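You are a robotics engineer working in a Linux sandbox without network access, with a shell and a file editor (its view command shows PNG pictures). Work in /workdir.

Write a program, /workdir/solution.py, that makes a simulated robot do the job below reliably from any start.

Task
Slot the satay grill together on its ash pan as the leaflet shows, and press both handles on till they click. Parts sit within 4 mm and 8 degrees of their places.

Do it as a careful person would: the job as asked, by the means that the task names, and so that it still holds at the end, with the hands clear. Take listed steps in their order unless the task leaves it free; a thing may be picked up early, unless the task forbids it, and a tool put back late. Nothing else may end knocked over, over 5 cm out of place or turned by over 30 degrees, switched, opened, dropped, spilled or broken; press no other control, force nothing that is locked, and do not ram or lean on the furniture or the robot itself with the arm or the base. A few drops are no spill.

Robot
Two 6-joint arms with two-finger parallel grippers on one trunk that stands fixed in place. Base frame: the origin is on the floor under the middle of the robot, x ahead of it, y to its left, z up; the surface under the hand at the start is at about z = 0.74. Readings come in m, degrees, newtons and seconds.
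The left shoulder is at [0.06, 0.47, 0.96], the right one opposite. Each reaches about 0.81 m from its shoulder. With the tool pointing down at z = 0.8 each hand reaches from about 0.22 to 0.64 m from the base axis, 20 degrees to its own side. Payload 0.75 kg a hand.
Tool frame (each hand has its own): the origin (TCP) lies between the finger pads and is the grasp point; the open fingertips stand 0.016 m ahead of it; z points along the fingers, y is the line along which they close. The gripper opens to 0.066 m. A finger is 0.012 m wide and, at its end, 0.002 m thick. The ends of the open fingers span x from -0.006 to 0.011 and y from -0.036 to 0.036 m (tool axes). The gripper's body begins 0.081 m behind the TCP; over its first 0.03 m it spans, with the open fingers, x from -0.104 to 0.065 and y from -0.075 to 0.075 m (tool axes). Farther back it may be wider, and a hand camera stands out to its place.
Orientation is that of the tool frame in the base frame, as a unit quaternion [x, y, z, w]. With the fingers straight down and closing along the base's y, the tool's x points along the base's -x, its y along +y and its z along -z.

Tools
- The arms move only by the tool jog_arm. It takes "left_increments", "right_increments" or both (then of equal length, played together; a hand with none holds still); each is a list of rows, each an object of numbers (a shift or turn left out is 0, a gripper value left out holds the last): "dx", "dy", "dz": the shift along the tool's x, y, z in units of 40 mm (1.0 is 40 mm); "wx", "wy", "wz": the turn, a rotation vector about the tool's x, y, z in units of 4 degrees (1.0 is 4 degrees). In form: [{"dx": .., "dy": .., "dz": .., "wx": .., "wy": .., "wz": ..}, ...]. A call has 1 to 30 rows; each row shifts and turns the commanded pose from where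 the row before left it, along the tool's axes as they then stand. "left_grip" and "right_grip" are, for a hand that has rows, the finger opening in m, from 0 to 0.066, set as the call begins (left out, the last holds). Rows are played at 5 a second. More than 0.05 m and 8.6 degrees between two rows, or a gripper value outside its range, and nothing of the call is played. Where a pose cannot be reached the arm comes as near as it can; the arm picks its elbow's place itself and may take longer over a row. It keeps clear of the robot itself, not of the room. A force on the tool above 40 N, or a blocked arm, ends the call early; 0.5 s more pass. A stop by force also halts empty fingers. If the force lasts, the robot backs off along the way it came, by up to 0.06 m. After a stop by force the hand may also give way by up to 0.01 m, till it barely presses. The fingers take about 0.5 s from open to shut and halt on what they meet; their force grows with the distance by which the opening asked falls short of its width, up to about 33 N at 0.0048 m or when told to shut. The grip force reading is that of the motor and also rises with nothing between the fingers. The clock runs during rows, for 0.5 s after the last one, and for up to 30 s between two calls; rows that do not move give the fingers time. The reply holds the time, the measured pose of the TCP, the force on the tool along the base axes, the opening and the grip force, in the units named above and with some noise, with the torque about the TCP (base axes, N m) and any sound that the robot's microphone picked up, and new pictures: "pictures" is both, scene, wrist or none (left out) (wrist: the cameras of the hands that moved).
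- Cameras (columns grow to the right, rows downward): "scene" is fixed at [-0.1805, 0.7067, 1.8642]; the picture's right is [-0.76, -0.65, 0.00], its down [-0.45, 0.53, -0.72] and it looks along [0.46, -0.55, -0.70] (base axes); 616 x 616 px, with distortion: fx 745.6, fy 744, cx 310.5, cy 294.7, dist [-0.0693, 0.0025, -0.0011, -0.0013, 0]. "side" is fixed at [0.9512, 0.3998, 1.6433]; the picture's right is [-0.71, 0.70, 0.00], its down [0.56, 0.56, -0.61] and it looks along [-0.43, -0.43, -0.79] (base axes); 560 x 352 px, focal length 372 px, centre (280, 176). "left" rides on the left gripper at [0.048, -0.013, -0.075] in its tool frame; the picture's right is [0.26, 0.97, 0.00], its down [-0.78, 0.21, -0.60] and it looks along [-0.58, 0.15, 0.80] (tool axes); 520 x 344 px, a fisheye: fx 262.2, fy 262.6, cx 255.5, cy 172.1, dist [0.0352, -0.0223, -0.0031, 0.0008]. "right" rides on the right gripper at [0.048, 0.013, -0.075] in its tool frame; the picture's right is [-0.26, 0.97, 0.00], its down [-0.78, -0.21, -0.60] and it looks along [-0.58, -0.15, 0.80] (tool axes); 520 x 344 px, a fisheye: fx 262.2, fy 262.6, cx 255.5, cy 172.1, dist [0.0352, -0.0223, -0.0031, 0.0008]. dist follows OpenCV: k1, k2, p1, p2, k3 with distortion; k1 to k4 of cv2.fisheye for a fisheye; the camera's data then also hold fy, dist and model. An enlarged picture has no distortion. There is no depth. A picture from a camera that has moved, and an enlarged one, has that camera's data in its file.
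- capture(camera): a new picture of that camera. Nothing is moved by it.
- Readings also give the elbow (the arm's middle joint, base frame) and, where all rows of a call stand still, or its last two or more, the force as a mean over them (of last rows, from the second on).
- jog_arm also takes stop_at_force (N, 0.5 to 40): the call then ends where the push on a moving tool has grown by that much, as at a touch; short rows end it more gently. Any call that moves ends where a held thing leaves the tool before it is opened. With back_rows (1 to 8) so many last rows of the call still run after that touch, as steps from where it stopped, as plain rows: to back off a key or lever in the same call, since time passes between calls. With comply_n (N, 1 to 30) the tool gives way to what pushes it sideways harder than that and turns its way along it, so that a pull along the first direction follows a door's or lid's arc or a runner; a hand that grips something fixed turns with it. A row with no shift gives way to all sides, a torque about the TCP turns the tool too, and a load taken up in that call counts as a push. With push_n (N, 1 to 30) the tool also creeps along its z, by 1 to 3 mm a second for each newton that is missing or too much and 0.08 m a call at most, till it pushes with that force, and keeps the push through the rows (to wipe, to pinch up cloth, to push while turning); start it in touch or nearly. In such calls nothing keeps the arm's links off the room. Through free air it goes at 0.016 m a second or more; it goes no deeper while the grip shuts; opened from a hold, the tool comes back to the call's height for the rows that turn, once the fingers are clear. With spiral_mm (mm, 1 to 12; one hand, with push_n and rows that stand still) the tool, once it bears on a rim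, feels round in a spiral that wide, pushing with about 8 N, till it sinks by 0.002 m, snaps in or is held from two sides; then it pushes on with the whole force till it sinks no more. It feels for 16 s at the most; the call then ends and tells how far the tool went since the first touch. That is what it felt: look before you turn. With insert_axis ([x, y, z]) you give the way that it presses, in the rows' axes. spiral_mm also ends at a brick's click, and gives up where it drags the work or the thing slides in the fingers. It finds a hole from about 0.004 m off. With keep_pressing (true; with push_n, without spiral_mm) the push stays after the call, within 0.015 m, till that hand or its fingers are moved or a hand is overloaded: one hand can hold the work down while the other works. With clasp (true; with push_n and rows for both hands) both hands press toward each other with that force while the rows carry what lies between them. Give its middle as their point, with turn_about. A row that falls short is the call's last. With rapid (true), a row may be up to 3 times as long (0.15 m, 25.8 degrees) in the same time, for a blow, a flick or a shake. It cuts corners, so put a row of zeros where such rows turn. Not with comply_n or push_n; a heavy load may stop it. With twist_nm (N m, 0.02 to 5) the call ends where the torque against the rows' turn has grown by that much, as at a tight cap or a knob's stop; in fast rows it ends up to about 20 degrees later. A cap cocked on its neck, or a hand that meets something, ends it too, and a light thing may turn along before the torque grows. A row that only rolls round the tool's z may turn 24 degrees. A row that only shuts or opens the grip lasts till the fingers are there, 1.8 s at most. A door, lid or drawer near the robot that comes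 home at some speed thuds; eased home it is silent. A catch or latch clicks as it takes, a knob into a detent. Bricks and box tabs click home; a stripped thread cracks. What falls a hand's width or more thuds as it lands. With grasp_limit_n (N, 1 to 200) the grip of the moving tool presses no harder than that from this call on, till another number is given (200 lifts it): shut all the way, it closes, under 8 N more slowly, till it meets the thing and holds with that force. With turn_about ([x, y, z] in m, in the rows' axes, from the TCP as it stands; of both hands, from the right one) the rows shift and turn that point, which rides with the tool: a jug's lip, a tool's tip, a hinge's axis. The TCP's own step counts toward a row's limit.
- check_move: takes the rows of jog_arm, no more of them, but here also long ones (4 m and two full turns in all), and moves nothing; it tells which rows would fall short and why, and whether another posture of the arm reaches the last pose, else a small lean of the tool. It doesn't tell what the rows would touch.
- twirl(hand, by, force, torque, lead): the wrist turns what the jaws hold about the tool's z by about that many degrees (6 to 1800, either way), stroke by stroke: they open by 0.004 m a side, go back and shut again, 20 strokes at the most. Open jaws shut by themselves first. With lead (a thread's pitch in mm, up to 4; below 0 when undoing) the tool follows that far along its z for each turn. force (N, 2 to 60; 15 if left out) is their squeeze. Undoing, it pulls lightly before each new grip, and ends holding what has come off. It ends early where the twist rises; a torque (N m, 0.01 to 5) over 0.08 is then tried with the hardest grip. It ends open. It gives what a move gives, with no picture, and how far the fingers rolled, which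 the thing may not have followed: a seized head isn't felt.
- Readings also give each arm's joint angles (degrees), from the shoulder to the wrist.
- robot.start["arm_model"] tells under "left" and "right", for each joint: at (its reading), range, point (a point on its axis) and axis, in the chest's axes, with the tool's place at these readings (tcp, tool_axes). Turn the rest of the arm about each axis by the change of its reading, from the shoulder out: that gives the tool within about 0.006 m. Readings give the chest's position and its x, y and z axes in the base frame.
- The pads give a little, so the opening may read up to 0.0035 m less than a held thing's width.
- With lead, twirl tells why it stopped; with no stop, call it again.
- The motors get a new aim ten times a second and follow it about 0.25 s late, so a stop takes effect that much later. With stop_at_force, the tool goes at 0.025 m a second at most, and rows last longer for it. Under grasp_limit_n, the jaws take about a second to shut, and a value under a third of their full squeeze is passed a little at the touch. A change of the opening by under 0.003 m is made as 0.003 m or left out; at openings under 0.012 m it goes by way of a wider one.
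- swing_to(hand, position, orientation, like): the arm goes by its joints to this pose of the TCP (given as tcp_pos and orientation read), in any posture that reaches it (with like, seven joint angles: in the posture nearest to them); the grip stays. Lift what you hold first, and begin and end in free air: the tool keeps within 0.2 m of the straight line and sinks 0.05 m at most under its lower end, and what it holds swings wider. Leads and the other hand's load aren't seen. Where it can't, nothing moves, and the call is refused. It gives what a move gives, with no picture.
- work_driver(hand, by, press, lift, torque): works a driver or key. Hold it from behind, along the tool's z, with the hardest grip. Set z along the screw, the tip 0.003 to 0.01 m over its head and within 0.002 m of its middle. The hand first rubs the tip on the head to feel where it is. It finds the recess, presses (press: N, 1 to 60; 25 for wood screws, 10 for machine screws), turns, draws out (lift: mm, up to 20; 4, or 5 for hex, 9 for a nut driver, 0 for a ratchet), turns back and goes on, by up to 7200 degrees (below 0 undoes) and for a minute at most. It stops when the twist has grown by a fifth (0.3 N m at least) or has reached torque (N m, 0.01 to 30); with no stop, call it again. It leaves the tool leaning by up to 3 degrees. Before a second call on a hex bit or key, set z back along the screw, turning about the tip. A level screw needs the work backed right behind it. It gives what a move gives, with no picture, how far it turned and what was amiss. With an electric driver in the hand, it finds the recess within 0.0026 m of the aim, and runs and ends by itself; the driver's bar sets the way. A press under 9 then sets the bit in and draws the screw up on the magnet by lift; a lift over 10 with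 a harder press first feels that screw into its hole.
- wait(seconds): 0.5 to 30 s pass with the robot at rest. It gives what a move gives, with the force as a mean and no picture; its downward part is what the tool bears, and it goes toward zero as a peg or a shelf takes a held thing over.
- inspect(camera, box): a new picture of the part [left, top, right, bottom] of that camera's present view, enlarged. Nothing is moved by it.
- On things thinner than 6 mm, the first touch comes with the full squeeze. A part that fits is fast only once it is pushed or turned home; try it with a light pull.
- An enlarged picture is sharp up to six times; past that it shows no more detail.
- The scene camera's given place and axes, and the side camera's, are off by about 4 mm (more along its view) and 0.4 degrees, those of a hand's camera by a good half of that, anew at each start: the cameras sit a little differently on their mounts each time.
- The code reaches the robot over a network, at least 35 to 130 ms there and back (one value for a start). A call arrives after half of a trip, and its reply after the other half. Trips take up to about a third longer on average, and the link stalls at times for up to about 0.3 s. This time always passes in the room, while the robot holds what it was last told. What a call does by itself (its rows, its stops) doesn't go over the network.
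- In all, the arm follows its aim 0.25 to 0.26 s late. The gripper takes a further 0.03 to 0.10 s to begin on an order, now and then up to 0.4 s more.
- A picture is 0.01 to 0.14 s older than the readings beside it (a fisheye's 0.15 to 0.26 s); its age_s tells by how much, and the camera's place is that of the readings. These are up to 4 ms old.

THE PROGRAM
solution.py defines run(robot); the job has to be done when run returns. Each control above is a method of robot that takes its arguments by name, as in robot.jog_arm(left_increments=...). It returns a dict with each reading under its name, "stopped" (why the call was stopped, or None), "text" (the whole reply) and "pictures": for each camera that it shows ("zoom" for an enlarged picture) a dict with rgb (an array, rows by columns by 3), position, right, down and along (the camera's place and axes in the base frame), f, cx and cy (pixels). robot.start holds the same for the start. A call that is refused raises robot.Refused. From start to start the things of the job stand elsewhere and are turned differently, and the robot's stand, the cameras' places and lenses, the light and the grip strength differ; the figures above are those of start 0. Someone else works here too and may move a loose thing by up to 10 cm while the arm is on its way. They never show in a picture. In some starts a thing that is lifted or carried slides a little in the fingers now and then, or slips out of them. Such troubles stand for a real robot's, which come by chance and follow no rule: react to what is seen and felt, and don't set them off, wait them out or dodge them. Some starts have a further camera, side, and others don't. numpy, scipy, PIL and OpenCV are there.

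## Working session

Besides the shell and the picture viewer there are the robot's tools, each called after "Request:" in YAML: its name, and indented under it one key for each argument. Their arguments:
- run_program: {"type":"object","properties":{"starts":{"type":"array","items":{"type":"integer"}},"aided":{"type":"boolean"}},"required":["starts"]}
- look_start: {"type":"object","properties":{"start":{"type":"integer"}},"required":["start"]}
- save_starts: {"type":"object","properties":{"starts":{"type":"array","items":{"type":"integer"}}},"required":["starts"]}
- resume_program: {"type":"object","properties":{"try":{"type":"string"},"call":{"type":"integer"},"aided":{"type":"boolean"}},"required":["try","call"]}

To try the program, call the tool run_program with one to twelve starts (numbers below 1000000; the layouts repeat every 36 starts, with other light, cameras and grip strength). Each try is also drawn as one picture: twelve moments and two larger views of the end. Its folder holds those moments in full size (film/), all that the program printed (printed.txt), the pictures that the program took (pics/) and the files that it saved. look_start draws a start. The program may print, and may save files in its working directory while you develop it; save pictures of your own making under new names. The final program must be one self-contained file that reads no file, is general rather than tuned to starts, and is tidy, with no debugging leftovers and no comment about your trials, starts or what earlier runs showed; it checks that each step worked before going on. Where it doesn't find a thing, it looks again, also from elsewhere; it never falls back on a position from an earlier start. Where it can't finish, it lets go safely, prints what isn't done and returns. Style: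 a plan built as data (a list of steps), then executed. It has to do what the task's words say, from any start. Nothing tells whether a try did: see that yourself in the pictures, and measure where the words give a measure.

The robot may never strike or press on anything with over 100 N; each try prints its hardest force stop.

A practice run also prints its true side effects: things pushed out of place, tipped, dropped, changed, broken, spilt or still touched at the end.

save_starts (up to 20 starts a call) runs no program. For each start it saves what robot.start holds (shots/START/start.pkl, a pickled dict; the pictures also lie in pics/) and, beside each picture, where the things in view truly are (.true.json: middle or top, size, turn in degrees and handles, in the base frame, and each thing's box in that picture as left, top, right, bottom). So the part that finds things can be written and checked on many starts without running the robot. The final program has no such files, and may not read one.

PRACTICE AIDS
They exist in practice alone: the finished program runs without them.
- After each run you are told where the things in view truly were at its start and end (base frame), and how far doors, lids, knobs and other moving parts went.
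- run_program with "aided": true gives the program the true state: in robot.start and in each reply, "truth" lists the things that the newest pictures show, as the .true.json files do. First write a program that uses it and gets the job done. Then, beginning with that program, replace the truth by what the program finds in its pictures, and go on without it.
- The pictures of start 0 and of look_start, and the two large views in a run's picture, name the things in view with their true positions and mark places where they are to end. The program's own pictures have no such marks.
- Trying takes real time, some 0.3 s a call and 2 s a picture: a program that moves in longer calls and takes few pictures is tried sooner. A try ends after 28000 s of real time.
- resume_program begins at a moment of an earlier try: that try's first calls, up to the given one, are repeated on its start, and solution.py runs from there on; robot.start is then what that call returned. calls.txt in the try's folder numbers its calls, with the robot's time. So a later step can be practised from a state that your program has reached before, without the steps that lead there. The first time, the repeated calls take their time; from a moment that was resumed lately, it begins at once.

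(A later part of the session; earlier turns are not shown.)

```bash
cd /workdir && cat src/50_cell.py src/78_descent.py
```

```text
# --------------------------------------------------------------------- the work place

def tool_pose(place, heading=0, lean=0, spin=0):
    """The tool pointing down, leant forward towards a heading, and spun about its own axis."""
    return pose(place, turn(Z, heading) @ turn(Y, 180 - lean) @ turn(Z, spin))


# Hand poses for the calibration: along the board, height, heading, lean, spin and opening.
SURVEY = [(0.25, 0.22, 0, 0, 0, 0.066), (0.22, 0.20, 45, 5, 45, 0.04), (0.14, 0.20, 85, 30, 100, 0.02),
          (0.05, 0.20, 50, 40, 150, 0.066), (0.08, 0.19, 0, 30, 70, 0.03), (0.06, 0.19, 30, 10, -10, 0.066)]
# Poses of a hand's camera that show the origin a little above the picture's middle, clear of the fingers.
VIEWPOINTS = np.array([tool_pose((0, 0, 0), heading, lean, spin) @ pose(-distance * Z) @ turned(X, -10)
                       for heading in range(0, 360, 20) for lean in (10, 28, 45, 62)
                       for spin in range(0, 360, 45) for distance in (0.21, 0.28, 0.36)])
FIXED_DOUBT, HAND_DOUBT = spread(0.7, 0.01), spread(1.5, 0.3)


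class Cell:
    """The robot, the things in front of it, and the means to look at them and to move among them."""

    def __init__(self, robot):
        self.robot = robot
        self.arms = [Arm(robot, name) for name in HANDS]
        self.cameras = {name: Frame(camera_pose(picture), doubt=spread(5, 0.4))
                        for name, picture in robot.start["pictures"].items() if name not in HANDS}
        self.fixed_cameras = list(self.cameras)
        self.cameras.update({arm.name: arm.camera for arm in self.arms})
        self.lenses = {name: View(robot.start["pictures"][name], frame) for name, frame in self.cameras.items()}
        self.board = Frame(pose((0.5, 0, BOARD_TOP)), shape=BOARD, kind="kitting board")
        self.pan = Frame(pose((*np.multiply(NEST, MM), 0)), self.board, PAN)
        self.table = Frame(pose(), self.board, TABLE, traced=False)
        self.furniture = [self.table] + [Frame(pose(), self.table, shape, traced=False) for shape in (WALL, KEEP_OUT)]
        self.leaflet = Frame(pose((0.19, 0, TABLE.high[2])), self.table, LEAFLET, traced=False)
        self.parts = [Frame(pose((x * MM, y * MM, 0), turn(Z, yaw)), self.board, SHAPES[kind], kind=kind)
                      for kind, x, y, yaw in RACKS]

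    def other(self, arm):
        return self.arms[1 - self.arms.index(arm)]

    def things(self):
        return [self.board, self.pan, self.leaflet] + self.furniture + self.parts

    def limbs(self):
        return [body for arm in self.arms for body in arm.gripper + arm.links]

    def bodies(self):
        return self.things() + self.limbs()

    # Pictures.

    def picture(self, camera):
        return View(self.robot.capture(camera=camera)["pictures"][camera], self.cameras[camera])

    def close_up(self, camera, centre, radius):
        """An enlarged picture of the ball around centre, cut from inside the camera's view."""
        lens = self.lenses[camera]
        half = lens.focal[0] * np.arctan(radius / np.linalg.norm(centre - lens.frame.pose[:3, 3]))
        half = np.clip(half, lens.size[0] / 12, lens.size[1] * (0.42 if lens.fisheye else 0.49))
        room = lens.size / 2 * (np.array([0.75, 0.9]) if lens.fisheye else 1) - half
        middle = np.clip(lens.project(centre), lens.size / 2 - room, lens.size / 2 + room)
        box = np.r_[middle - half, middle + half].astype(int).tolist()
        return View(self.robot.inspect(camera=camera, box=box)["pictures"]["zoom"], lens.frame)

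    def look(self, arms, centre, radius):
        """Pictures of the ball around centre from these hands and from the fixed cameras."""
        for arm in arms:
            if not arm.still:
                arm.rest()
        views = [self.picture(arm.name) if np.linalg.norm(arm.camera.pose[:3, 3] - centre) < 1.6 * radius or arm.held
                 else self.close_up(arm.name, centre, radius) for arm in arms]
        fixed = [self.close_up(name, centre, radius).frozen([], FIXED_DOUBT) for name in self.fixed_cameras]
        self.check_board(fixed)
        return views + fixed

    def check_board(self, views):
        """Follow the board if the fixed cameras show that it has been pushed."""
        before, scores = self.board.local, []
        for millimetres, degrees in ((0.7, 0.05), (8, 1)):
            self.board.local, self.board.doubt = before, level_doubt(before, millimetres, degrees, 0.01, 0.01)
            scores.append(fit(views, self.bodies(), [self.board], [self.board, self.pan]))
        self.board.local = before
        if scores[1] > 1.4 * scores[0] + 10:
            self.follow_board([before])

    def board_views(self, camera):
        return [self.close_up(camera, apply(self.board.pose, (0, y, 0.02)), 0.2) for y in (-0.28, 0, 0.28)]

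    def follow_board(self, guesses):
        """Measure by the fixed cameras where the board has slid to, starting from each of these poses."""
        views = [view.frozen([], FIXED_DOUBT) for name in self.fixed_cameras for view in self.board_views(name)]
        found = []
        for T in guesses:
            self.board.local, self.board.doubt = T, level_doubt(T, 6, 0.8, 0.01, 0.01)
            found.append((fit(views, self.bodies(), [self.board], [self.board, self.pan], guesses=60), self.board.local))
        self.board.local = max(found, key=lambda f: f[0])[1]
        log('BOARD AT', mmdeg(untwist(inverse(self.table.pose) @ self.board.pose)), [round(f[0]) for f in found])

    def measure(self, views, arms, doubts):
        """Fit these hands, and the things whose doubts are given, to fresh views."""
        lenses = [view.frame for view in views if view.frame.parent is None]
        doubts = {**doubts, **{arm.hand: arm.doubt() for arm in arms}, **{frame: FIXED_DOUBT for frame in lenses}}
        for frame, doubt in doubts.items():
            frame.doubt = doubt
        for arm in arms:
            arm.hand.local = arm.modelled(arm.joints, arm.errors)
        fit(views, self.bodies(), list(doubts), guesses=24, rounds=4)
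        for arm, view in zip(arms, views):
            if arm.trim is None and view.match > 0.6 and view.seen > 40:
                arm.calibrate()
            arm.believe_sighting()

    # Calibration.

    def find_board(self):
        """Find the board in the fixed cameras, then set those cameras right by it."""
        views, found = [self.picture(name) for name in self.fixed_cameras], []
        for x, y, yaw in itertools.product(np.arange(0.40, 0.65, 0.04), np.arange(-0.18, 0.16, 0.04), (0,)):
            self.board.local, self.board.doubt = pose((x, y, BOARD_TOP), turn(Z, yaw)), spread((15, 15, 1), (0.2, 0.2, 2))
            found.append((fit(views[:1], self.bodies(), [self.board], guesses=4), self.board.local))
        best = max(found, key=lambda f: f[0])[1]
        self.board.local = pose((*best[:2, 3], BOARD_TOP), turn(Z, np.arctan2(best[1, 0], best[0, 0]) / DEG))
        for name, view in zip(self.fixed_cameras, views):
            view.frame.doubt = spread(10, 0.6)
            fit([view], self.bodies(), [view.frame], self.things(), guesses=30)
        if views[0].match < 0.4:
            raise Trouble("the kitting board is not in sight")
        for name, view in zip(self.fixed_cameras, views):
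            closer = self.board_views(name)
            view.frame.doubt = spread(4, 0.2)
            fit(closer, self.bodies(), [view.frame], self.things())
            log('fixed camera', name, [(round(v.seen), round(v.match, 2)) for v in [view] + closer])
        self.table.attach(None)
        self.find_leaflet(views)

    def find_leaflet(self, views):
        """Find where the leaflet stands behind the board, so as to keep clear of it."""
        others, found = [body for body in self.bodies() if body is not self.leaflet], []
        for x, y in itertools.product((0.2, 0.25), np.arange(-0.16, 0.17, 0.04)):
            trial = Frame(pose((x, y, TABLE.high[2])), self.table, LEAFLET, spread((20, 20, 2), (0.2, 0.5, 6)))
            found.append((fit(views, others + [trial], [trial]), trial.local))
        self.leaflet.local = max(found, key=lambda f: f[0])[1]
        log('leaflet', mmdeg(untwist(self.leaflet.local)))

    def calibrate(self, arm):
        """Learn the camera's seat from the fingers, and the arm's errors from views of the board."""
        shots = []
        for y, height, heading, lean, spin, opening in SURVEY:
            place = apply(self.board.pose, (-0.08, arm.side * y, height))
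            tries = (tool_pose(place + share * (arm.shoulder - place) * (1, 1, 0), -arm.side * heading, lean, -arm.side * spin)
                     for share in np.arange(0, 0.5, 0.02))
            self.travel(arm, arm.joints_for(next(T for T in tries if arm.stretch(T) < 0.57)), grip=opening)
            shots.append((arm.joints, arm.opening, self.picture(arm.name)))
        arm.camera.doubt = spread(2, 0.25)
        for q, opening, view in shots * 2:
            arm.posture(q, opening)
            arm.camera.doubt = arm.camera.doubt + spread(0.1, 0.005)
            fit([view], arm.gripper, [arm.camera])
        log('mount', arm.name, arm.camera.local[:3, 3] / MM, [round(v.match, 2) for _, _, v in shots])

        def sight(shot):
            arm.joints, opening, view = shot
            arm.posture(arm.joints, opening)
            arm.hand.doubt = arm.doubt() + spread(1.5, 0.3)
            return fit([view], self.bodies(), [arm.hand], self.things(), guesses=60, rounds=5)

        for shot in sorted(shots, key=sight, reverse=True):
            sight(shot)
            log('  sight', round(shot[2].seen), round(shot[2].match, 2), mmdeg(untwist(inverse(arm.modelled(arm.joints, arm.errors)) @ arm.hand.local)))
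            if shot[2].match > 0.55:
                arm.calibrate()
        arm.read(arm.reply)
        log('errors', arm.errors[:6], mmdeg(arm.errors[6:12]), mmdeg(arm.errors[12:]))
        if len(arm.sightings) < 3:
            raise Trouble(f"the {arm.name} hand's camera does not make out the board")

    # Moving among the things.

    def room(self, arm, q, opening=None, ignore=(), enough=0.03):
        """The clearance that the arm and its load would have at these joint angles."""
        other = self.other(arm)
        movers = arm.gripper + arm.links + ([arm.held] if arm.held else [])
        arm.posture(q, arm.opening if opening is None else opening)
        least = clearance([b for b in movers if b not in ignore],
                          [b for b in self.things() + other.gripper + other.links if b not in movers and b not in ignore], enough)
        arm.posture(arm.joints, arm.opening)
        return least

    def route(self, arm, goal):
        """Rows of joint angles that lead to the goal clear of everything, or None."""
        ends = [(arm.chain(q)[-1], self.room(arm, q)) for q in (arm.joints, goal)]
        if ends[1][1] < 0:
            return None

        def clear(q, margin):
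            T = arm.chain(q)[-1]
            needed = min([margin] + [room - MM + 0.1 * max(gap(T, end)[0] - 0.03, 0) for end, room in ends])
            return self.room(arm, q, enough=margin + MM) >= needed

        @functools.cache
        def leg(a, b, margin):
            a, b = np.array(a), np.array(b)
            marks = [arm.chain(a + (b - a) * share)[-1] for share in np.linspace(0, 1, 7)]
            rows = 6 * max(max(np.divide(gap(A, B), (0.042, 7.5))) for A, B in zip(marks, marks[1:]))
            path = [a + (b - a) * share for share in eased(rows)] if rows > 1e-6 else []
            return path if all(clear(q, margin) and clear((q + last) / 2, margin) for q, last in zip(path, [a] + path)) else None

        def lifts(q):
            """These joint angles, and others that raise the hand more and more, by the shoulder or straight up."""
            swung = [q + np.array([0, -1, 0, 0, 0.3, 0]) * angle for angle in (7, 15, 28)]
            risen = [arm.solve(shifted(arm.chain(q)[-1], height * Z)) for height in (0.05, 0.11, 0.18)]
            return [tuple(q)] + [tuple(np.clip(r, *JOINT_RANGE.T)) for pair in zip(swung, risen) for r in pair]

        outs, ins = lifts(arm.joints), lifts(goal)
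        pairs = sorted(itertools.product(range(len(outs)), repeat=2), key=sum)
        for margin, via, (i, j) in itertools.product((0.025, 0.012), ([], [(*RESTING[:5], goal[5])]), pairs):
            stations = [outs[0], outs[i], *via, ins[j], ins[0]]
            legs = [(a, b, margin) for a, b in zip(stations, stations[1:])]
            if all(leg(*part) is not None for part in legs[-1:] + legs):
                return [q for part in legs for q in leg(*part)] or [goal]
        return None

    def travel(self, arm, goal, **options):
        """Go to joint angles through free air; the other arm makes way if it has to."""
        path, other = self.route(arm, goal), self.other(arm)
        if path is None and np.abs(other.joints - RESTING)[:3].max() > 5:
            other.follow(self.route(other, np.r_[RESTING[:5], other.joints[5]]) or [other.joints])
            path = self.route(arm, goal)
        if path is None:
            raise Trouble(f"the {arm.name} arm finds no free way")
        arm.trim = None
        if arm.follow(path, **options):
            raise Trouble(f"the {arm.name} arm is held up")
        log('travel', arm.name, len(path), 'err', arm.joints - goal)

    def withdraw(self):
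        """Bring the empty hands out of the way."""
        for arm in self.arms:
            if not arm.held and np.abs(arm.joints - RESTING)[:5].max() > 5:
                self.travel(arm, np.r_[RESTING[:5], arm.joints[5]])

    def glide(self, arm, goal, pace=0.012, within=1.2 * MM, point=(0, 0, 0), tries=4, **options):
        """Move straight through free air till a point that rides with the tool is where it should be."""
        for k in range(tries):
            stopped = arm.follow(arm.line(goal, pace), **options)
            miss = gap(arm.hand.pose @ pose(point), goal @ pose(point))
            if miss[0] < within and miss[1] < 600 * within:
                break
        log('glide', arm.name, k + 1, 'miss %.2f mm %.2f deg' % (miss[0] / MM, miss[1]), stopped or '')

    def aim_camera(self, arm, points, dislike, postures=()):
        """Bring an arm's camera to where it sees these points, from a direction that is little disliked.

        The arm keeps clear of the given postures of the other one. Tells whether it found such a place.
        """
        other, centre = self.other(arm), (points.min(0) + points.max(0)) / 2
        eyes = np.concatenate([pose(centre) @ VIEWPOINTS, [arm.camera.pose]])
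        tools, offsets = eyes @ inverse(arm.camera.local), eyes[:, :3, 3] - centre
        joints = arm.joints_for(tools)
        costs = (arm.strain(tools) + 8 * np.linalg.norm(offsets, axis=1) + dislike(unit(offsets))
                 + np.sqrt(np.abs(joints - arm.joints).max(1) / 150))
        best, choice, free = np.inf, None, 0
        for k in np.argsort(costs)[:300]:
            if costs[k] >= best or free > 30:
                break
            rooms = []
            for q in [*postures, other.joints]:
                other.posture(q, other.opening)
                rooms.append(self.room(arm, joints[k], WIDE_OPEN) if min(rooms, default=1) >= 0.03 else 0)
            if min(rooms) >= 0.03:
                arm.posture(joints[k], WIDE_OPEN)
                cost, free = costs[k] + 6 * (1 - visible(self.lenses[arm.name], self.bodies(), points).mean()), free + 1
                arm.posture(arm.joints, arm.opening)
                if cost < best:
                    best, choice = cost, k
        log('aim', arm.name, best, free, offsets[choice] if choice is not None else None)
        if choice is not None and (choice < len(VIEWPOINTS) or arm.opening < WIDE_OPEN - 4 * MM):
            self.travel(arm, joints[choice])
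            if arm.opening < WIDE_OPEN - 4 * MM:
                arm.rest(2, grip=WIDE_OPEN)
        return choice is not None


# ----------------------------------------------------------------------- letting down

class Descent:
    """Lets the part in a hand down between its guides. Heights are in millimetres above the goal."""

    def __init__(self, arm, goal, entry, inward=0 * Y):
        self.arm, self.part, self.goal, self.entry, self.inward = arm, arm.held, goal, entry, inward
        self.bias = np.zeros(6)

    def height(self):
        return (self.part.pose - self.goal)[2, 3] / MM

    def station(self, height):
        return shifted(self.goal, (height * Z + np.interp(height, *zip(*self.entry.swerve)) * self.inward) * MM)

    def tool(self, height):
        return self.station(height) @ twist(self.bias) @ inverse(self.part.local)

    def line_up(self):
        """Bring the part right over its guides. Each try comes from above, so that no joint sticks."""
        arm, height = self.arm, self.entry.height + 5
        for attempt in range(5):
            above = self.tool(height + 7)
            path = arm.line(above, 0.007) + arm.line(self.tool(height), 0.004, above)
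            arm.follow(path, free=attempt == 0)
            miss = untwist(inverse(self.station(height)) @ self.part.pose)
            log('  line', mmdeg(miss))
            if np.hypot(miss[0], abs(miss[1]) + abs(miss[5]) * self.part.shape.high[0]) < 1.5 * MM and abs(miss[2]) < 3.5 * MM:
                return
            self.bias -= miss * (0.7, 0.7, 0.4, 0.5, 0.5, 0.7) * (attempt > 0)

    def caught(self, height):
        log('  down', round(height), mmdeg(untwist(inverse(self.goal) @ self.part.pose)), self.arm.reply[self.arm.name + '_force'])
        return self.height() > max(height, 0) + 2.2

    def wiggle(self, height, size):
        """Move the part round in small loops while it bears on an edge; near full stretch, by tilting it a little."""
        arm, grip, middle = self.arm, inverse(self.part.local), self.tool(height - size)
        nudges = np.array([twist(e) for e in np.sqrt(spread((1, 1, 2), 0.3))])
        q = arm.joints_for(middle)
        rates = arm.joints_for(middle @ self.part.local @ nudges @ grip) - q
        if q[2] < STRAIGHT_ELBOW:
            rates = rates - rates[:, 1:3] @ np.linalg.pinv(rates[2:, 1:3]) @ rates[2:]
        phases = np.linspace(0, 4 * np.pi, 27)[1:]
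        loops = np.c_[np.cos(phases), np.sin(phases)] * np.minimum(1.6 * np.sin(phases / 4), 1)[:, None]
        arm.follow(q + size * (loops * self.entry.wiggle) @ rates[:2], free=False)

    def lower(self, floor):
        """Go down to a height, and wiggle the part where it catches. Tells whether it got there."""
        for height in [h for h in self.entry.checks if floor + 2 < h < self.height()] + [floor]:
            if self.arm.follow(self.arm.line(self.tool(height), 0.004), free=False):
                return False
            sizes = [1.5, 1]
            while self.caught(height):
                if not sizes:
                    return False
                self.wiggle(height, sizes.pop())
        return True
```

```bash
cd /workdir && cat src/80_job.py
```

```text
# ----------------------------------------------------------------------------- the job

def misplacement(part, T):
    """How far a part is from a pose, and by what angle, whichever way round it may be."""
    middle = pose(part.shape.middle)
    return min((gap(part.pose @ middle @ same, T @ middle) for same in SAME[part.kind]), key=lambda miss: miss[1])


def slip_doubt(part, millimetres=1.5, degrees=2.5):
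    """Doubt about a part that may have slid and turned between the pads."""
    return carried(spread((millimetres, 0.4, millimetres), (0.8, degrees, 0.8)), part.local)


class Fitter:
    """Carries out the steps of the plan."""

    def __init__(self, robot):
        self.cell, self.fitted = Cell(robot), {}
        self.stock = Stock(self.cell, self.fitted)
        self.work, self.origin, self.clicked, self.draws = None, None, set(), 0

    def prepare(self):
        cell = self.cell
        cell.withdraw()
        cell.find_board()
        for arm in cell.arms:
            cell.calibrate(arm)
            cell.withdraw()
        self.stock.complete()

    # Where a part belongs.

    def place(self, step):
        return self.cell.pan.pose @ pose(np.multiply(step.place, MM), turn(Z, step.yaw))

    def seat(self, step):
        """The step's place, moved along with its supports as they truly stand."""
        place = self.place(step)
        if not step.supports:
            return place
        points, shifts = [], []
        for name in step.supports:
            support, due = self.fitted[name], self.place(STEPS[name])
            stands = min((support.pose @ half for half in HALF_TURNS), key=lambda T: gap(T, due)[1])
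            if len(step.supports) == 1:
                return stands @ inverse(due) @ place
            point = np.clip(apply(inverse(due) @ place, ENTRIES[step.kind].height * MM * Z), support.shape.low, support.shape.high)
            points.append((apply(due, point) - place[:3, 3]) * (1, 1, 0))
            shifts.append(apply(stands, point) - apply(due, point))
        yaw = np.cross(points, shifts)[:, 2].sum() / np.square(points).sum()
        return shifted(place, np.mean(shifts, 0) * (1, 1, 0)) @ turned(Z, yaw / DEG)

    def engaged(self, step, part):
        """Tells whether a part is already between the guides of the step's seat."""
        x, y, z = (apply(inverse(self.place(step)) @ part.pose, part.shape.middle) - part.shape.middle) / MM
        near = np.hypot(x, y) < 8 and -3 < z < ENTRIES[step.kind].height - 3.5
        return part in self.clicked or near and misplacement(part, self.place(step))[1] < 9

    # Looking.

    def observe(self, arms, part, doubt, centre, others=()):
        """Measure these hands, a part, and the fitted parts that matter to it. Tells whether the part was seen."""
        cell, before = self.cell, part.local
        views = cell.look(arms, centre, max(0.075, 0.6 * np.linalg.norm(part.shape.high - part.shape.low)) + 0.02)
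        doubts = {self.fitted[name]: spread((1.2, 0.5, 0.4), (1.0, 0.3, 0.5)) for name in others}
        cell.measure(views, arms, {**doubts, part: doubt, cell.pan: level_doubt(cell.pan.pose, 0.2, 0.05, 0.01, 0.01)})
        if part.match < 0.6:
            first = part.local, part.seen, part.match
            part.local, part.doubt = before, 16 * doubt
            fit(views, cell.bodies(), [part], [part], guesses=80, rounds=5)
            if part.match < first[2] + 0.1:
                part.local, part.seen, part.match = first
        log('  see', part.kind, round(part.seen), round(part.match, 2), mmdeg(untwist(inverse(before) @ part.local)), [(round(v.seen), round(v.match, 2)) for v in views], 'trim', *[(arm.hand.pose - arm.modelled(arm.joints, arm.errors))[:3, 3] / MM for arm in arms])
        snap(part.kind, views, cell.bodies())
        return part.match > 0.45

    def lose(self, part):
        """Forget a part that is not where it was thought to be, and seek it from there."""
        log('LOST', part.kind)
        self.cell.parts.remove(part)
        self.work = None
        self.stock.complete(part.pose[:3, 3])

    # Handling.

    def pinch(self, hold):
        """Shut the fingers; open them again unless they have met the expected width. Tells whether they have."""
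        arm = hold.arm
        arm.rest(4, grip=0)
        log('grasp', arm.name, hold.part.kind, arm.opening / MM, mmdeg(untwist(inverse(arm.hand.pose) @ hold.where @ hold.grip)))
        holding = max(hold.width - 4 * MM, hold.width / 2) < arm.opening < hold.width + 4 * MM
        if not holding:
            arm.rest(3, grip=hold.opening)
        return holding

    def take_over(self, hold):
        """Note that a part is now between the pads, which have lined it up."""
        arm, part = hold.arm, hold.part
        miss = untwist(inverse(arm.hand.pose) @ hold.where @ hold.grip)
        part.parent, part.local = arm.hand, twist(miss * (1, 0, 1, 0, 1, 0)) @ inverse(hold.grip)
        arm.held, arm.held_width, self.work = part, hold.width, part

    def release(self, arm, opening):
        if arm.held.parent is arm.hand:
            arm.held.attach(self.cell.board)
        arm.held = None
        arm.rest(3, grip=opening)

    def back_away(self, arm, direction):
        """Move straight on till the hand and its load are clear or the arm is at its end. Tells whether it could."""
        goal = start = arm.hand.pose
        for length in np.arange(0.004, 0.16, 0.004):
            T = shifted(start, length * direction)
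            if arm.strain(T) > max(12, arm.strain(start)):
                break
            goal = T
            if all(self.cell.room(arm, arm.joints_for(T), opening, enough=0.02) >= 0.02 for opening in (0, None)):
                break
        arm.follow(arm.line(goal, 0.01), free=False)
        return gap(arm.hand.pose, goal)[0] < 0.01

    def close_in(self, hold, direction, watchers, doubt):
        """Bring the open fingers round a part, looking on the way. Gives the hold as it has then to be.

        Where a fingertip lands on something too soon, it tries again a little to either side.
        """
        cell, arm, part = self.cell, hold.arm, hold.part
        offset = inverse(part.pose) @ hold.where
        opening = min(hold.opening + 2 * abs((inverse(offset @ hold.grip) @ hold.grip)[1, 3]), WIDE_OPEN)
        cell.travel(arm, arm.joints_for(shifted(hold.where @ hold.grip, 0.045 * direction)), grip=opening)
        if not self.observe([arm] + watchers, part, doubt, apply(part.pose, part.shape.middle)):
            return None
        tool = part.pose @ offset @ hold.grip
        if max(np.divide(gap(tool, hold.where @ hold.grip), (0.008, 6))) > 1 + 2 * len(watchers):
            raise Trouble(f"the {part.kind} has moved")
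        cell.glide(arm, shifted(tool, 0.033 * direction), within=3 * MM)
        for aside in (0, 2.5, -2.5, 4.5, -4.5):
            aim = tool @ pose(aside * MM * Y)
            arm.follow(arm.line(shifted(aim, 11 * MM * direction), 0.01), free=False)
            cell.glide(arm, aim, 0.005, 2 * MM, tries=2, free=False)
            if (arm.hand.pose - tool)[:3, 3] @ direction < 3.5 * MM:
                break
        return hold._replace(where=part.pose @ offset)

    def pick(self, step, hold):
        arm, part, out = hold.arm, hold.part, way_out(hold.where @ hold.grip)
        final = self.close_in(hold, out, [], level_doubt(part.pose, 2, 2, 0.4, 0.6))
        if final is None:
            return self.lose(part)
        engaged = self.engaged(step, part)
        if not engaged:
            self.origin = part.pose
        if not self.pinch(final):
            self.back_away(arm, out)
            if part.kind in HOOKS and not engaged:
                self.lose(part)
            raise Trouble(f"the {arm.name} hand does not get hold of the {part.kind}")
        self.take_over(final)
        if not engaged and not self.back_away(arm, Z):
            arm.follow(arm.line(final.where @ hold.grip, 0.005), free=False)
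            self.release(arm, hold.opening)
            part.pose = self.origin
            raise Trouble(f"the {part.kind} does not come loose")

    def hand_over(self, hold):
        cell, part, taker = self.cell, hold.part, hold.arm
        giver = cell.other(taker)
        cell.travel(giver, giver.joints_for(hold.where @ inverse(part.local)))
        giver.rest()
        final = self.close_in(hold._replace(where=part.pose), -(part.pose @ hold.grip)[:3, 2], [giver], slip_doubt(part))
        if final is None:
            raise Trouble(f"the {part.kind} is not seen in the {giver.name} hand")
        if not self.pinch(final):
            self.back_away(taker, -taker.hand.pose[:3, 2])
            raise Trouble(f"the {taker.name} hand does not get hold of the {part.kind}")
        self.take_over(final)
        self.release(giver, giver.held_width + 0.022)
        self.back_away(giver, -giver.hand.pose[:3, 2])

    def put_down(self, hold):
        cell, arm, part = self.cell, hold.arm, hold.part
        cell.travel(arm, arm.joints_for(shifted(hold.where, 0.025 * Z) @ hold.grip))
        self.observe([arm], part, slip_doubt(part), part.pose[:3, 3])
        Descent(arm, hold.where, ONTO_THE_BOARD).lower(-1.5)
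        self.release(arm, hold.opening)
        part.pose = hold.where
        self.back_away(arm, way_out(arm.hand.pose))

    def put_in(self, step, hold):
        """Bring the held part over its seat, line it up by sight, let it down, and let go."""
        cell, arm, part = self.cell, hold.arm, hold.part
        watcher, offset, entry = cell.other(arm), inverse(self.seat(step)) @ hold.where, ENTRIES[step.kind]
        lift, inward = offset[2, 3] * Z, -np.sign(step.place[1]) * cell.pan.pose[:3, 1]
        descent, arm.heard_click = Descent(arm, shifted(hold.where, -lift), entry, inward), False
        if not self.engaged(step, part):
            cell.travel(arm, arm.joints_for(descent.tool(entry.height + 14)))
            arm.rest()
        lower_edges = apply(part.pose, part.shape.skin[part.shape.skin[:, 2] < 0.02][::4])
        arms = [arm, watcher][:1 + cell.aim_camera(watcher, lower_edges, lambda d: 5 * (d[:, 2] - 0.6) ** 2,
                                                   [arm.joints_for(hold.where @ hold.grip)])]
        for _ in range(5):
            seen = self.observe(arms, part, slip_doubt(part), descent.station(entry.height)[:3, 3], step.supports)
            engaged = seen and self.engaged(step, part)
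            descent.goal = shifted((self.place(step) if engaged else self.seat(step)) @ offset, -lift)
            if not engaged:
                if not seen or max(np.divide(gap(inverse(part.local), hold.grip), (0.008, 6))) > 1:
                    raise Trouble(f"the {part.kind} has slid in the fingers")
                descent.line_up()
            looks = [h for h in entry.looks if lift[2] / MM < h < descent.height() - 5]
            arrived = descent.lower(max(looks, default=lift[2] / MM - 1.5))
            if arrived and not looks or arm.heard_click:
                break
            if not arrived:
                arm.follow(arm.line(shifted(arm.hand.pose, 0.01 * Z), 0.005), free=False)
        else:
            raise Trouble(f"the {step.name} does not go in")
        arm.rest(2)
        self.release(arm, hold.opening)
        part.pose = min((self.place(step) @ half for half in HALF_TURNS), key=lambda T: gap(T, descent.goal)[1])
        self.back_away(arm, way_out(arm.hand.pose))
        self.verify(step, part, arms)

    def approach(self, hold, doubt):
        """Close in on a thing from above; for a hold without width, with shut fingers."""
        final = self.close_in(hold if hold.width else hold._replace(opening=0), Z, [], doubt)
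        if final is None:
            if hold.part in self.cell.parts:
                self.lose(hold.part)
            raise Trouble(f"the {hold.part.kind} is not seen where it was")
        return final

    def reach_for(self, thing, grips, doubt):
        """Bring whichever hand has it easier to one of these grips on a thing."""
        tables = [Holds(self.cell, arm, thing, grips, [thing.pose], 0, 0.045) for arm in self.cell.arms]
        holds = cheapest([(directly, table, table) for table in tables])
        if not holds:
            raise Trouble(f"no hand reaches the {thing.kind}")
        return self.approach(holds[0], doubt)

    def rake(self, parts):
        """Move one of these parts, which no grip reaches, with the shut fingertips hooked on its side."""
        holds = cheapest([way for part in parts for way in rakings(self.cell, part)])
        if not holds:
            raise Trouble(f"no {parts[0].kind} can be brought within reach")
        hook, end = holds
        arm, part, tip = hook.arm, hook.part, apply(hook.grip, FINGERTIP)
        moved = apply(inverse(hook.where) @ end.where @ inverse(part.pose) @ hook.where, (tip[0], part.shape.high[1] + 2 * MM, 0))
        hook = self.approach(hook, level_doubt(part.pose, 2, 2, 0.4, 0.6))
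        start, direction = hook.where @ hook.grip, -hook.where[:3, 1]
        path = arm.line(shifted(start, (tip - moved)[1] * direction), 0.005, start)
        arm.follow([path[0], *itertools.takewhile(lambda q: self.cell.room(arm, q, ignore=[part]) > 0, path)], free=False)
        arm.follow(arm.line(shifted(arm.hand.pose, 0.04 * Z - 0.008 * direction), 0.01), free=False)
        part.pose = end.where
        self.lose(part)

    def draw_board(self, distance):
        """Pinch an empty rack and draw the board's left end this much nearer, bearing a part of its weight."""
        cell, board = self.cell, self.cell.board
        hold = self.reach_for(board, RACK_GRIPS, level_doubt(board.pose, 0.5, 0.05, 0.01, 0.01))
        arm, start = hold.arm, board.pose

        def swung(way):
            return start @ pose(BOARD_PIVOT) @ turned(Z, way / (RACK - BOARD_PIVOT)[1] / DEG) @ pose(-BOARD_PIVOT)

        stopped, gone, force = not self.pinch(hold), 0, 9
        while not stopped and gone < distance and force < 23:
            stopped = arm.push(swung(gone + 4 * MM) @ hold.grip, 0.55 * Z - X, [force] * 2)
            before, gone = gone, (apply(start @ hold.grip, FINGERTIP) - apply(arm.hand.pose, FINGERTIP))[0]
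            log('  swing', round(force, 1), round(gone / MM, 1), arm.reply[arm.name + '_force'])
            force += np.clip(2 - 0.5 * (gone - before) / MM, -1, 2)
        arm.rest(2)
        arm.rest(3, grip=hold.opening)
        self.back_away(arm, Z)
        cell.follow_board([swung(share * gone) for share in np.linspace(0, 1, 5)])

    def bring_board_near(self):
        """Swing the board nearer if its far half is beyond the arms."""
        first = self.cell.table.pose[0, 3]
        while self.draws < 2:
            excess = self.cell.board.pose[0, 3] - max(FARTHEST_BOARD, first - LONGEST_DRAW)
            if excess < 0.012:
                return
            self.draws += 1
            self.draw_board(excess * (1 - RACK[1] / BOARD_PIVOT[1]))

    def press(self, step, handle):
        """Press on a handle's top with the shut fingertips, harder and harder, till it clicks."""
        hold = self.reach_for(handle, PRESSES, spread(1.5, 1.5))
        arm = hold.arm
        arm.heard_click = False
        for force in range(8, 37, 4):
            stopped = arm.push(hold.where @ hold.grip, -Z, [force - 2, force, force])
            sunk = apply(inverse(hold.where) @ arm.hand.pose, FINGERTIP) - apply(hold.grip, FINGERTIP)
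            log('  press', force, sunk / MM, arm.reply[arm.name + '_force'])
            if stopped or arm.heard_click or np.abs(sunk).max() > 8 * MM:
                break
        arm.rest(2)
        self.back_away(arm, Z)
        arm.rest(2, grip=WIDE_OPEN)
        self.verify(step, handle, [arm])

    def verify(self, step, part, arms):
        """See whether a part that the first of these hands has just left sits in its place."""
        if arms[0].heard_click and step.kind == "handle":
            self.clicked.add(part)
        if not self.observe(arms, part, spread(1.5, 1.5), apply(part.pose, part.shape.middle), step.supports):
            return self.lose(part)
        distance, angle = misplacement(part, self.place(step))
        log('PLACED', step.name, '%.1f mm %.1f deg' % (distance / MM, angle), mmdeg(untwist(inverse(self.cell.pan.pose) @ part.pose))[:3])
        if distance < 2.5 * MM and angle < 4 and (part in self.clicked or step.kind != "handle"):
            self.fitted[step.name], self.work = part, None

    def resting_places(self, part):
        """Endings at which a part can be left for a while."""
        places = [self.origin @ half for half in HALF_TURNS] if "plate" in part.kind else free_spots(self.cell, part)
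        return [(T, 0, 0.04) for T in places]

    def pass_on(self, hold):
        """Hand the held part over, or lay it down, as this hold asks."""
        arm = hold.arm if hold.arm.held else self.cell.other(hold.arm)
        if self.cell.room(arm, arm.joints) < 0.01:
            self.back_away(arm, Z)
        (self.put_down if arm is hold.arm else self.hand_over)(hold)

    def advance(self, step):
        """Do the next thing that brings a part for this step nearer to its seat."""
        if step.supports and not self.work:
            self.bring_board_near()
        cell, place = self.cell, self.place(step)
        if not self.work and not self.stock.loose(step.kind):
            self.stock.complete()
        loose = self.stock.loose(step.kind)
        part = self.work or next((p for p in loose if misplacement(p, place)[0] < 0.018), None) or easiest(cell, loose)
        if not part and loose and step.kind in HOOKS:
            return self.rake(loose)
        if not part:
            raise Trouble(f"no {step.kind} is within reach")
        engaged = self.engaged(step, part)
        if engaged and step.kind == "handle" and part in loose and part not in self.clicked:
            return self.press(step, part)
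        holds = choose_way(cell, part, [ending for ending in endings(step.kind, self.seat(step))
                                        if not engaged or gap(ending[0], part.pose)[1] < 90])
        if holds and len(holds) == 1:
            return self.put_in(step, holds[0])
        if not holds and not ("plate" in step.kind and part in loose):
            holds = choose_way(cell, part, self.resting_places(part))
        if not holds:
            raise Trouble(f"the {step.kind} cannot be brought to its place")
        return self.pick(step, holds[0]) if part in loose else self.pass_on(holds[0])

    def recover(self, step):
        """After a trouble: get the hands free, and take note of what has slipped out of them."""
        for arm in self.cell.arms:
            part = arm.held
            if part and arm.opening < 0.4 * arm.held_width:
                self.release(arm, 0.02)
                self.back_away(arm, Z)
                below = [T for T in (self.origin, self.seat(step)) if np.linalg.norm((T - part.pose)[:2, 3]) < 0.03]
                if below:
                    part.pose = below[0]
                else:
                    self.lose(part)
            elif self.cell.room(arm, arm.joints) < 0.01:
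                self.back_away(arm, Z)

    def carry_out(self, step):
        troubles, troubled = 0, False
        log('STEP', step.name, 't', self.cell.arms[0].reply['t'])
        for _ in range(24):
            dump(self, f'state_{len(_R[0].log) - 1}.pkl')
            try:
                if troubled:
                    self.recover(step)
                troubled = False
                self.advance(step)
            except Trouble as trouble:
                log('TROUBLE', trouble)
                troubles, troubled = troubles + 1, True
                if troubles > 5:
                    raise
            if step.name in self.fitted:
                return
        raise Trouble(f"the {step.name} does not come to sit")

    def audit(self):
        """Look the whole grill over; steps whose parts have left their places count as not done."""
        cell = self.cell
        for arm in cell.arms:
            cell.aim_camera(arm, apply(cell.pan.pose, PATCH * (0.5, 0.5, 0) + (0, arm.side * 0.04, 0.1)),
                            lambda d: 5 * (d[:, 2] - 0.8) ** 2)
        views = cell.look(cell.arms, apply(cell.pan.pose, 0.06 * Z), 0.17)
        cell.measure(views, cell.arms, {part: spread(1.2, 1) for part in self.fitted.values()})
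        snap('audit', views, cell.bodies())
        for name, part in list(self.fitted.items()):
            distance, angle = misplacement(part, self.place(STEPS[name]))
            log('AUDIT', name, round(part.seen), round(part.match, 2), '%.1f mm %.1f deg' % (distance / MM, angle))
            if distance > 3.3 * MM or angle > 6.5 or part.seen > 20 and part.match < 0.35:
                del self.fitted[name]

    def put_back(self):
        """Bring a part that is still in a hand to where it can be left."""
        for _ in range(2):
            holds = any(arm.held for arm in self.cell.arms) and choose_way(self.cell, self.work, self.resting_places(self.work))
            if holds:
                self.pass_on(holds[0])

    def let_go(self):
        """Set a part that is still in a hand down on whatever is under it."""
        for arm in self.cell.arms:
            if arm.held:
                stations = [shifted(arm.hand.pose, -depth * Z) for depth in np.arange(0, 0.4, 0.002)]
                touch = next((T for T in stations if self.cell.room(arm, arm.joints_for(T)) < MM), stations[0])
                arm.follow(arm.line(touch, 0.008), free=False)
                self.release(arm, min(arm.held_width + 0.014, WIDE_OPEN))
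                self.back_away(arm, way_out(arm.hand.pose))


def run(robot):
    fitter = Fitter(robot)

    def assemble():
        fitter.prepare()
        for _ in range(3):
            steps = [step for step in PLAN if step.name not in fitter.fitted]
            for step in steps:
                fitter.carry_out(step)
            if steps:
                fitter.audit()

    for stage in (assemble, fitter.put_back, fitter.let_go, fitter.cell.withdraw):
        try:
            stage()
        except (Trouble, robot.Refused) as trouble:
            print("Trouble:", trouble)
    undone = [step.name for step in PLAN if step.name not in fitter.fitted]
    print("Not in place: " + ", ".join(undone) if undone else "The grill is together and both handles have clicked.")
```

```bash
cd /workdir && cat src/70_plan.py src/75_stock.py
```

```text
# ---------------------------------------------------------------------------- the plan

# A step puts one part at its place on the pan (millimetres, and degrees about the upright),
# into or onto its supports, which are earlier steps.
Step = namedtuple("Step", "name kind place yaw supports")
SIDE_FOOT = PAN_FLOOR + SLOT_FLOOR - SIDE_SLOT
TAB_TOP = PAN_FLOOR + SHAPES["end plate"].high[2] / MM
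CROSS_PLATES = ("right end plate", "left end plate", "dividing plate")
SIDE_PLATES = ("far side plate", "near side plate")

PLAN = [
    Step("right end plate", "end plate", (0, -CHANNEL_Y, PAN_FLOOR), 0, ()),
    Step("left end plate", "end plate", (0, CHANNEL_Y, PAN_FLOOR), 0, ()),
    Step("dividing plate", "dividing plate", (0, 0, PAN_FLOOR), 0, ()),
    Step("far side plate", "side plate", (SLOT_X, 0, SIDE_FOOT), 90, CROSS_PLATES),
    Step("near side plate", "side plate", (-SLOT_X, 0, SIDE_FOOT), 90, CROSS_PLATES),
    Step("right grate", "grate", (0, -CHANNEL_Y / 2, PAN_FLOOR), 90, SIDE_PLATES),
    Step("left grate", "grate", (0, CHANNEL_Y / 2, PAN_FLOOR), 90, SIDE_PLATES),
    Step("middle bar", "bar", (0, 0, SIDE_FOOT + NOTCH_FLOOR), 0, SIDE_PLATES),
    Step("inner left bar", "bar", (0, BAR_PITCH, SIDE_FOOT + NOTCH_FLOOR), 0, SIDE_PLATES),
    Step("outer left bar", "bar", (0, 2 * BAR_PITCH, SIDE_FOOT + NOTCH_FLOOR), 0, SIDE_PLATES),
    Step("inner right bar", "bar", (0, -BAR_PITCH, SIDE_FOOT + NOTCH_FLOOR), 0, SIDE_PLATES),
    Step("outer right bar", "bar", (0, -2 * BAR_PITCH, SIDE_FOOT + NOTCH_FLOOR), 0, SIDE_PLATES),
    Step("right handle", "handle", (0, -CHANNEL_Y, TAB_TOP - HANDLE_SLOT), 0, ("right end plate",)),
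    Step("left handle", "handle", (0, CHANNEL_Y, TAB_TOP - HANDLE_SLOT), 0, ("left end plate",)),
]
STEPS = {step.name: step for step in PLAN}
KIT = Counter(step.kind for step in PLAN)

# How each kind goes in, by heights above its place: where it first meets its guides, where to check
# that it has not caught on an edge, how far to wiggle it if it has, where to look at it again, and
# how far it swerves towards the pan's middle, so as to pass one guide after the other.
Entry = namedtuple("Entry", "height checks wiggle looks swerve", defaults=((), ((0, 0),)))
ENTRIES = {"end plate": Entry(14, (4,), (0, 2.2)),
           "dividing plate": Entry(14, (4,), (0, 2.2)),
           "side plate": Entry(60, (53, 40, 28, 14), (1.5, 1.5)),
           "grate": Entry(84, (78, 69, 66, 55, 34, 16), (2.2, 2.2), (55,), ((36, 0), (50, -2), (66, -2), (69, 4))),
           "bar": Entry(5, (), (0, 2)),
           "handle": Entry(HANDLE_SLOT, (11,), (0.8, 6), (5,))}
ONTO_THE_BOARD = Entry(0, (8,), (0, 0))

# Where the arm is too short to set a part right down, it may let it slide the last bit between
# its guides. These are the choices: lean, height above the place, and cost.
RELEASES = {kind: [(0, 0, 0)] for kind in KIT}
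RELEASES["side plate"] += [(s * lean, lift, cost) for s in SIGNS
                           for lean, lift, cost in ((3, 12, 3.5), (6, 22, 5), (9, 25, 7.5), (12, 27, 12))]
RELEASES["grate"] += [(0, lift, 1 + lift / 4) for lift in (6, 12, 20, 30, 40)]
# A board that stands farther off than this is swung nearer, by no more than this at its
# middle. It turns about a point at its right end.
FARTHEST_BOARD, LONGEST_DRAW, BOARD_PIVOT = 0.525, 0.036, np.array([0, -0.445, 0])
# Spots on the board where one hand may lay a part down for the other, or for another grip.
SPOTS = [(-112, y) for y in range(-200, 121, 40)] + [(x, y) for x in (-40, 40) for y in (-190, -260)]


def leant(degrees, height):
    """A plate leant about a line at this height above its lower edge."""
    return pose(height * MM * Z) @ turned(X, degrees) @ pose(-height * MM * Z)


def unrolled(part):
    """The pose of a bar, rolled about its length till its top looks up."""
    T = part.pose
    return part.shape.spun(T, turned(X, -np.arctan2(T[2, 1], T[2, 2]) / DEG))


def free_spots(cell, part):
    """Poses in which a part can be laid on the board, clear of all else."""
    others = [thing for thing in cell.parts + [cell.pan] if thing is not part]
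    for (x, y), yaw in itertools.product(SPOTS, range(0, 180, 15)):
        T = pose((x * MM, y * MM, 0), turn(Z, yaw))
        ghost = Frame(shifted(T, 4 * MM * Z), cell.board, part.shape)
        if (apply(T, 0.8 * part.shape.box)[:, 0].min() > BOARD.low[0]
                and clearance([ghost], others, 13 * MM) > 12 * MM and clearance([ghost], [cell.board], 4 * MM) > 3.5 * MM):
            yield from (cell.board.pose @ T @ half for half in HALF_TURNS)


def sources(cell, part):
    """The tables of holds by which the arms can take a part where it is."""
    for arm in cell.arms:
        if arm.held is part:
            return [InHand(arm)]
    places, costs = [part.pose], [0]
    if part.kind == "bar":
        rolls = np.arange(-14, 15, 7)
        places = [shifted(part.shape.spun(unrolled(part), turned(X, roll)), 0.16 * abs(roll) * MM * Z) for roll in rolls]
        costs = (rolls / 4) ** 2
    if part.kind == "side plate":
        leans = np.arange(-3, 4, 1.5)
        upright = part.pose @ leant(-np.arctan2(part.pose[2, 1], part.pose[2, 2]) / DEG, 10)
        places, costs = [upright @ leant(lean, 10) for lean in leans], np.abs(leans / 2.5) ** 3
    return [Holds(cell, arm, part, GRIPS[part.kind], places, costs, 0.04) for arm in cell.arms]


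def endings(kind, seat):
    """The poses in which a part may be let go over a seat, each with its cost and the way down to it."""
    return [(seat @ pose(lift * MM * Z) @ leant(lean, SIDE_SLOT + 4) @ half, cost, (ENTRIES[kind].height - lift + 10) * MM)
            for lean, lift, cost in RELEASES[kind] for half in HALF_TURNS]


def easiest(cell, parts):
    """The one of these parts that is easiest to pick up, or None."""
    holds = cheapest([(directly, source, source) for part in parts for source in sources(cell, part)])
    return holds and holds[0].part


def shoves(shape, along):
    """How a lying part moves as a fingertip pushes on its side, this far from its middle, farther and farther."""
    if not along:
        return [pose(-way * MM * Y) for way in range(15, 76, 10)]
    pivot = (along * MM - np.copysign(np.hypot(along * MM, shape.high[0]), along)) * X
    return [pose(pivot) @ turned(Z, -np.copysign(angle, along)) @ pose(-pivot) for angle in range(12, 37, 6)]


def rakings(cell, part):
    """Ways to move a lying part with the shut fingertips to where it can be picked up."""
    others = [thing for thing in cell.things() if thing is not part]

    def free(T):
        return clearance([Frame(shifted(T, 5 * MM * Z), shape=part.shape)], others) > MM

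    for yaw, (along, grips) in itertools.product(range(0, 360, 90 if part.kind == "grate" else 180), HOOKS[part.kind].items()):
        place = unrolled(part) @ turned(Z, yaw)
        ends = list(itertools.takewhile(free, (place @ T @ inverse(place) @ part.pose for T in shoves(part.shape, along))))
        for arm in cell.arms if ends else ():
            yield by_raking, Holds(cell, arm, part, grips, [place], 0, 0.045), Holds(cell, arm, part, GRIPS[part.kind], ends, 0, 0.04)


def choose_way(cell, part, options):
    """The holds by which a part is best brought to one of these endings, or None."""
    starts, grips, ways = [source for source in sources(cell, part) if source.costs.min() < 80], GRIPS[part.kind], []
    if not starts or not options:
        return None
    seats = {arm: Holds(cell, arm, part, grips, *zip(*options)) for arm in cell.arms}
    spots = [] if "plate" in part.kind else list(free_spots(cell, part))
    ups = {arm: Holds(cell, arm, part, grips, spots, 0, 0.04) for arm in cell.arms if spots}
    for source in starts:
        arm, other, held = source.arm, cell.other(source.arm), isinstance(source, InHand)
        ways.append((directly, source, Holds(cell, arm, part, source.grips, *zip(*options)) if held else seats[arm]))
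        ways.append((hand_to_hand, source, Meetings(cell, part, source, seats[other]), seats[other]))
        if spots:
            down = Holds(cell, arm, part, source.grips, spots, 0, 0.04) if held else ups[arm]
            ways += [(by_the_board, source, down, ups[taker], seats[taker]) for taker in cell.arms]
    return cheapest(ways)


# -------------------------------------------------------------------------- the stock

# Middles of the patches of the table that are searched for parts: first the right half, then all of it.
RIGHT_HALF = [(-0.1, -0.21), (0.08, -0.21), (0.08, -0.38), (-0.1, -0.38)]
WHOLE_TABLE = [(x, y) for y in (-0.48, -0.3, -0.1, 0.1, 0.3, 0.42) for x in (-0.13, 0.13)]
PATCH = np.array([(x, y, 0.01) for x in np.linspace(-0.1, 0.1, 5) for y in np.linspace(-0.1, 0.1, 5)])


class Stock:
    """Keeps track of the parts that lie about."""

    def __init__(self, cell, fitted):
        self.cell, self.fitted = cell, fitted

    def loose(self, kind=None):
        taken = [*self.fitted.values(), *(arm.held for arm in self.cell.arms)]
        return [part for part in self.cell.parts if part not in taken and kind in (None, part.kind)]

    def missing(self):
        return KIT - Counter(part.kind for part in self.cell.parts)

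    def peer(self, points, dislike):
        """A lasting view of some points from the nearer free hand."""
        cell = self.cell
        arm = min(cell.arms, key=lambda arm: (arm.held is not None, np.linalg.norm(arm.shoulder - points.mean(0))))
        cell.aim_camera(arm, points, dislike)
        arm.rest()
        view = cell.picture(arm.name)
        cell.measure([view], [arm], {})
        return view.frozen(cell.limbs(), HAND_DOUBT)

    def search(self, patches):
        """Look these patches over, forget the parts that are gone from there, and find those that are missing."""
        cell = self.cell
        centres = apply(cell.board.pose, np.c_[patches, np.zeros(len(patches))])
        views = [self.peer(centre + PATCH, lambda d: 4 * (1 - d[:, 2])) for centre in centres]
        cell.withdraw()
        views += [cell.close_up(name, centre, 0.16).frozen(cell.limbs(), FIXED_DOUBT)
                  for centre in centres for name in cell.fixed_cameras]
        for part in self.loose():
            before, part.doubt = part.local, level_doubt(part.pose, 1.5, 1)
            fit(views, cell.things(), [part], [part])
            if part.seen > 10 and part.match < 0.35:
                log('forget', part.kind, part.pose[:3, 3] / MM, part.seen, part.match)
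                cell.parts.remove(part)
            part.local = before
        low = np.maximum(centres.min(0) - (0.15, 0.15, 0.012), cell.table.pose[:3, 3] + TABLE.low - 0.02)
        for kind in ("grate", "side plate", "end plate", "dividing plate", "handle", "bar"):
            if self.missing()[kind]:
                hunt = Hunt(kind, views, cell.things(), low, centres.max(0) + (0.19, 0.16, 0.05))
                for _ in range(self.missing()[kind] + 6):
                    part = hunt.next() if self.missing()[kind] else None
                    if part:
                        part.attach(cell.board)
                        cell.parts.append(part)
                        if kind == "handle":
                            self.find_slot(part, views)
        snap('stock', views[:4], cell.things())

    def find_slot(self, handle, views):
        """Roll a handle's model till its slot is where the real one is; look at its sides if need be."""
        cell, odds = self.cell, []
        for T in sorted((handle.shape.spun(handle.pose, roll) for roll in ROLLS), key=lambda T: T[2, 2]):
            shades = np.array([slot_shade(view, cell.things(), T) for view in views])
            fitting = abs(T[:3, 2] @ handle.pose[:3, 2]) > 0.7
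            if np.isnan(shades).all() and fitting and T[2, 2] < 0.7:
                wish = unit(Z - T[:3, 2])
                view = self.peer(apply(T, np.outer((-15, 0, 15), X * MM)), lambda d: 8 * (1 - d @ wish))
                shades = np.array([slot_shade(view, cell.things(), T)])
            log('slot', T[2, 2], fitting, shades)
            odds.append((2 * np.sign((shades > 0.12).sum() - (shades < 0.06).sum()) + fitting + 0.5 * T[2, 2], T))
            if odds[-1][0] > 2:
                break
        handle.pose = max(odds, key=lambda entry: entry[0])[1]

    def complete(self, near=None):
        """Find the parts that are not known: round a point if one is given, and farther afield while any lack."""
        rounds = [RIGHT_HALF, WHOLE_TABLE]
        if near is not None:
            x, y, _ = apply(inverse(self.cell.board.pose), near)
            rounds[0] = [(x - 0.05, y - 0.04), (x + 0.05, y), (x - 0.03, y + 0.05)]
        for patches in rounds:
            if self.missing():
                self.search(patches)
```

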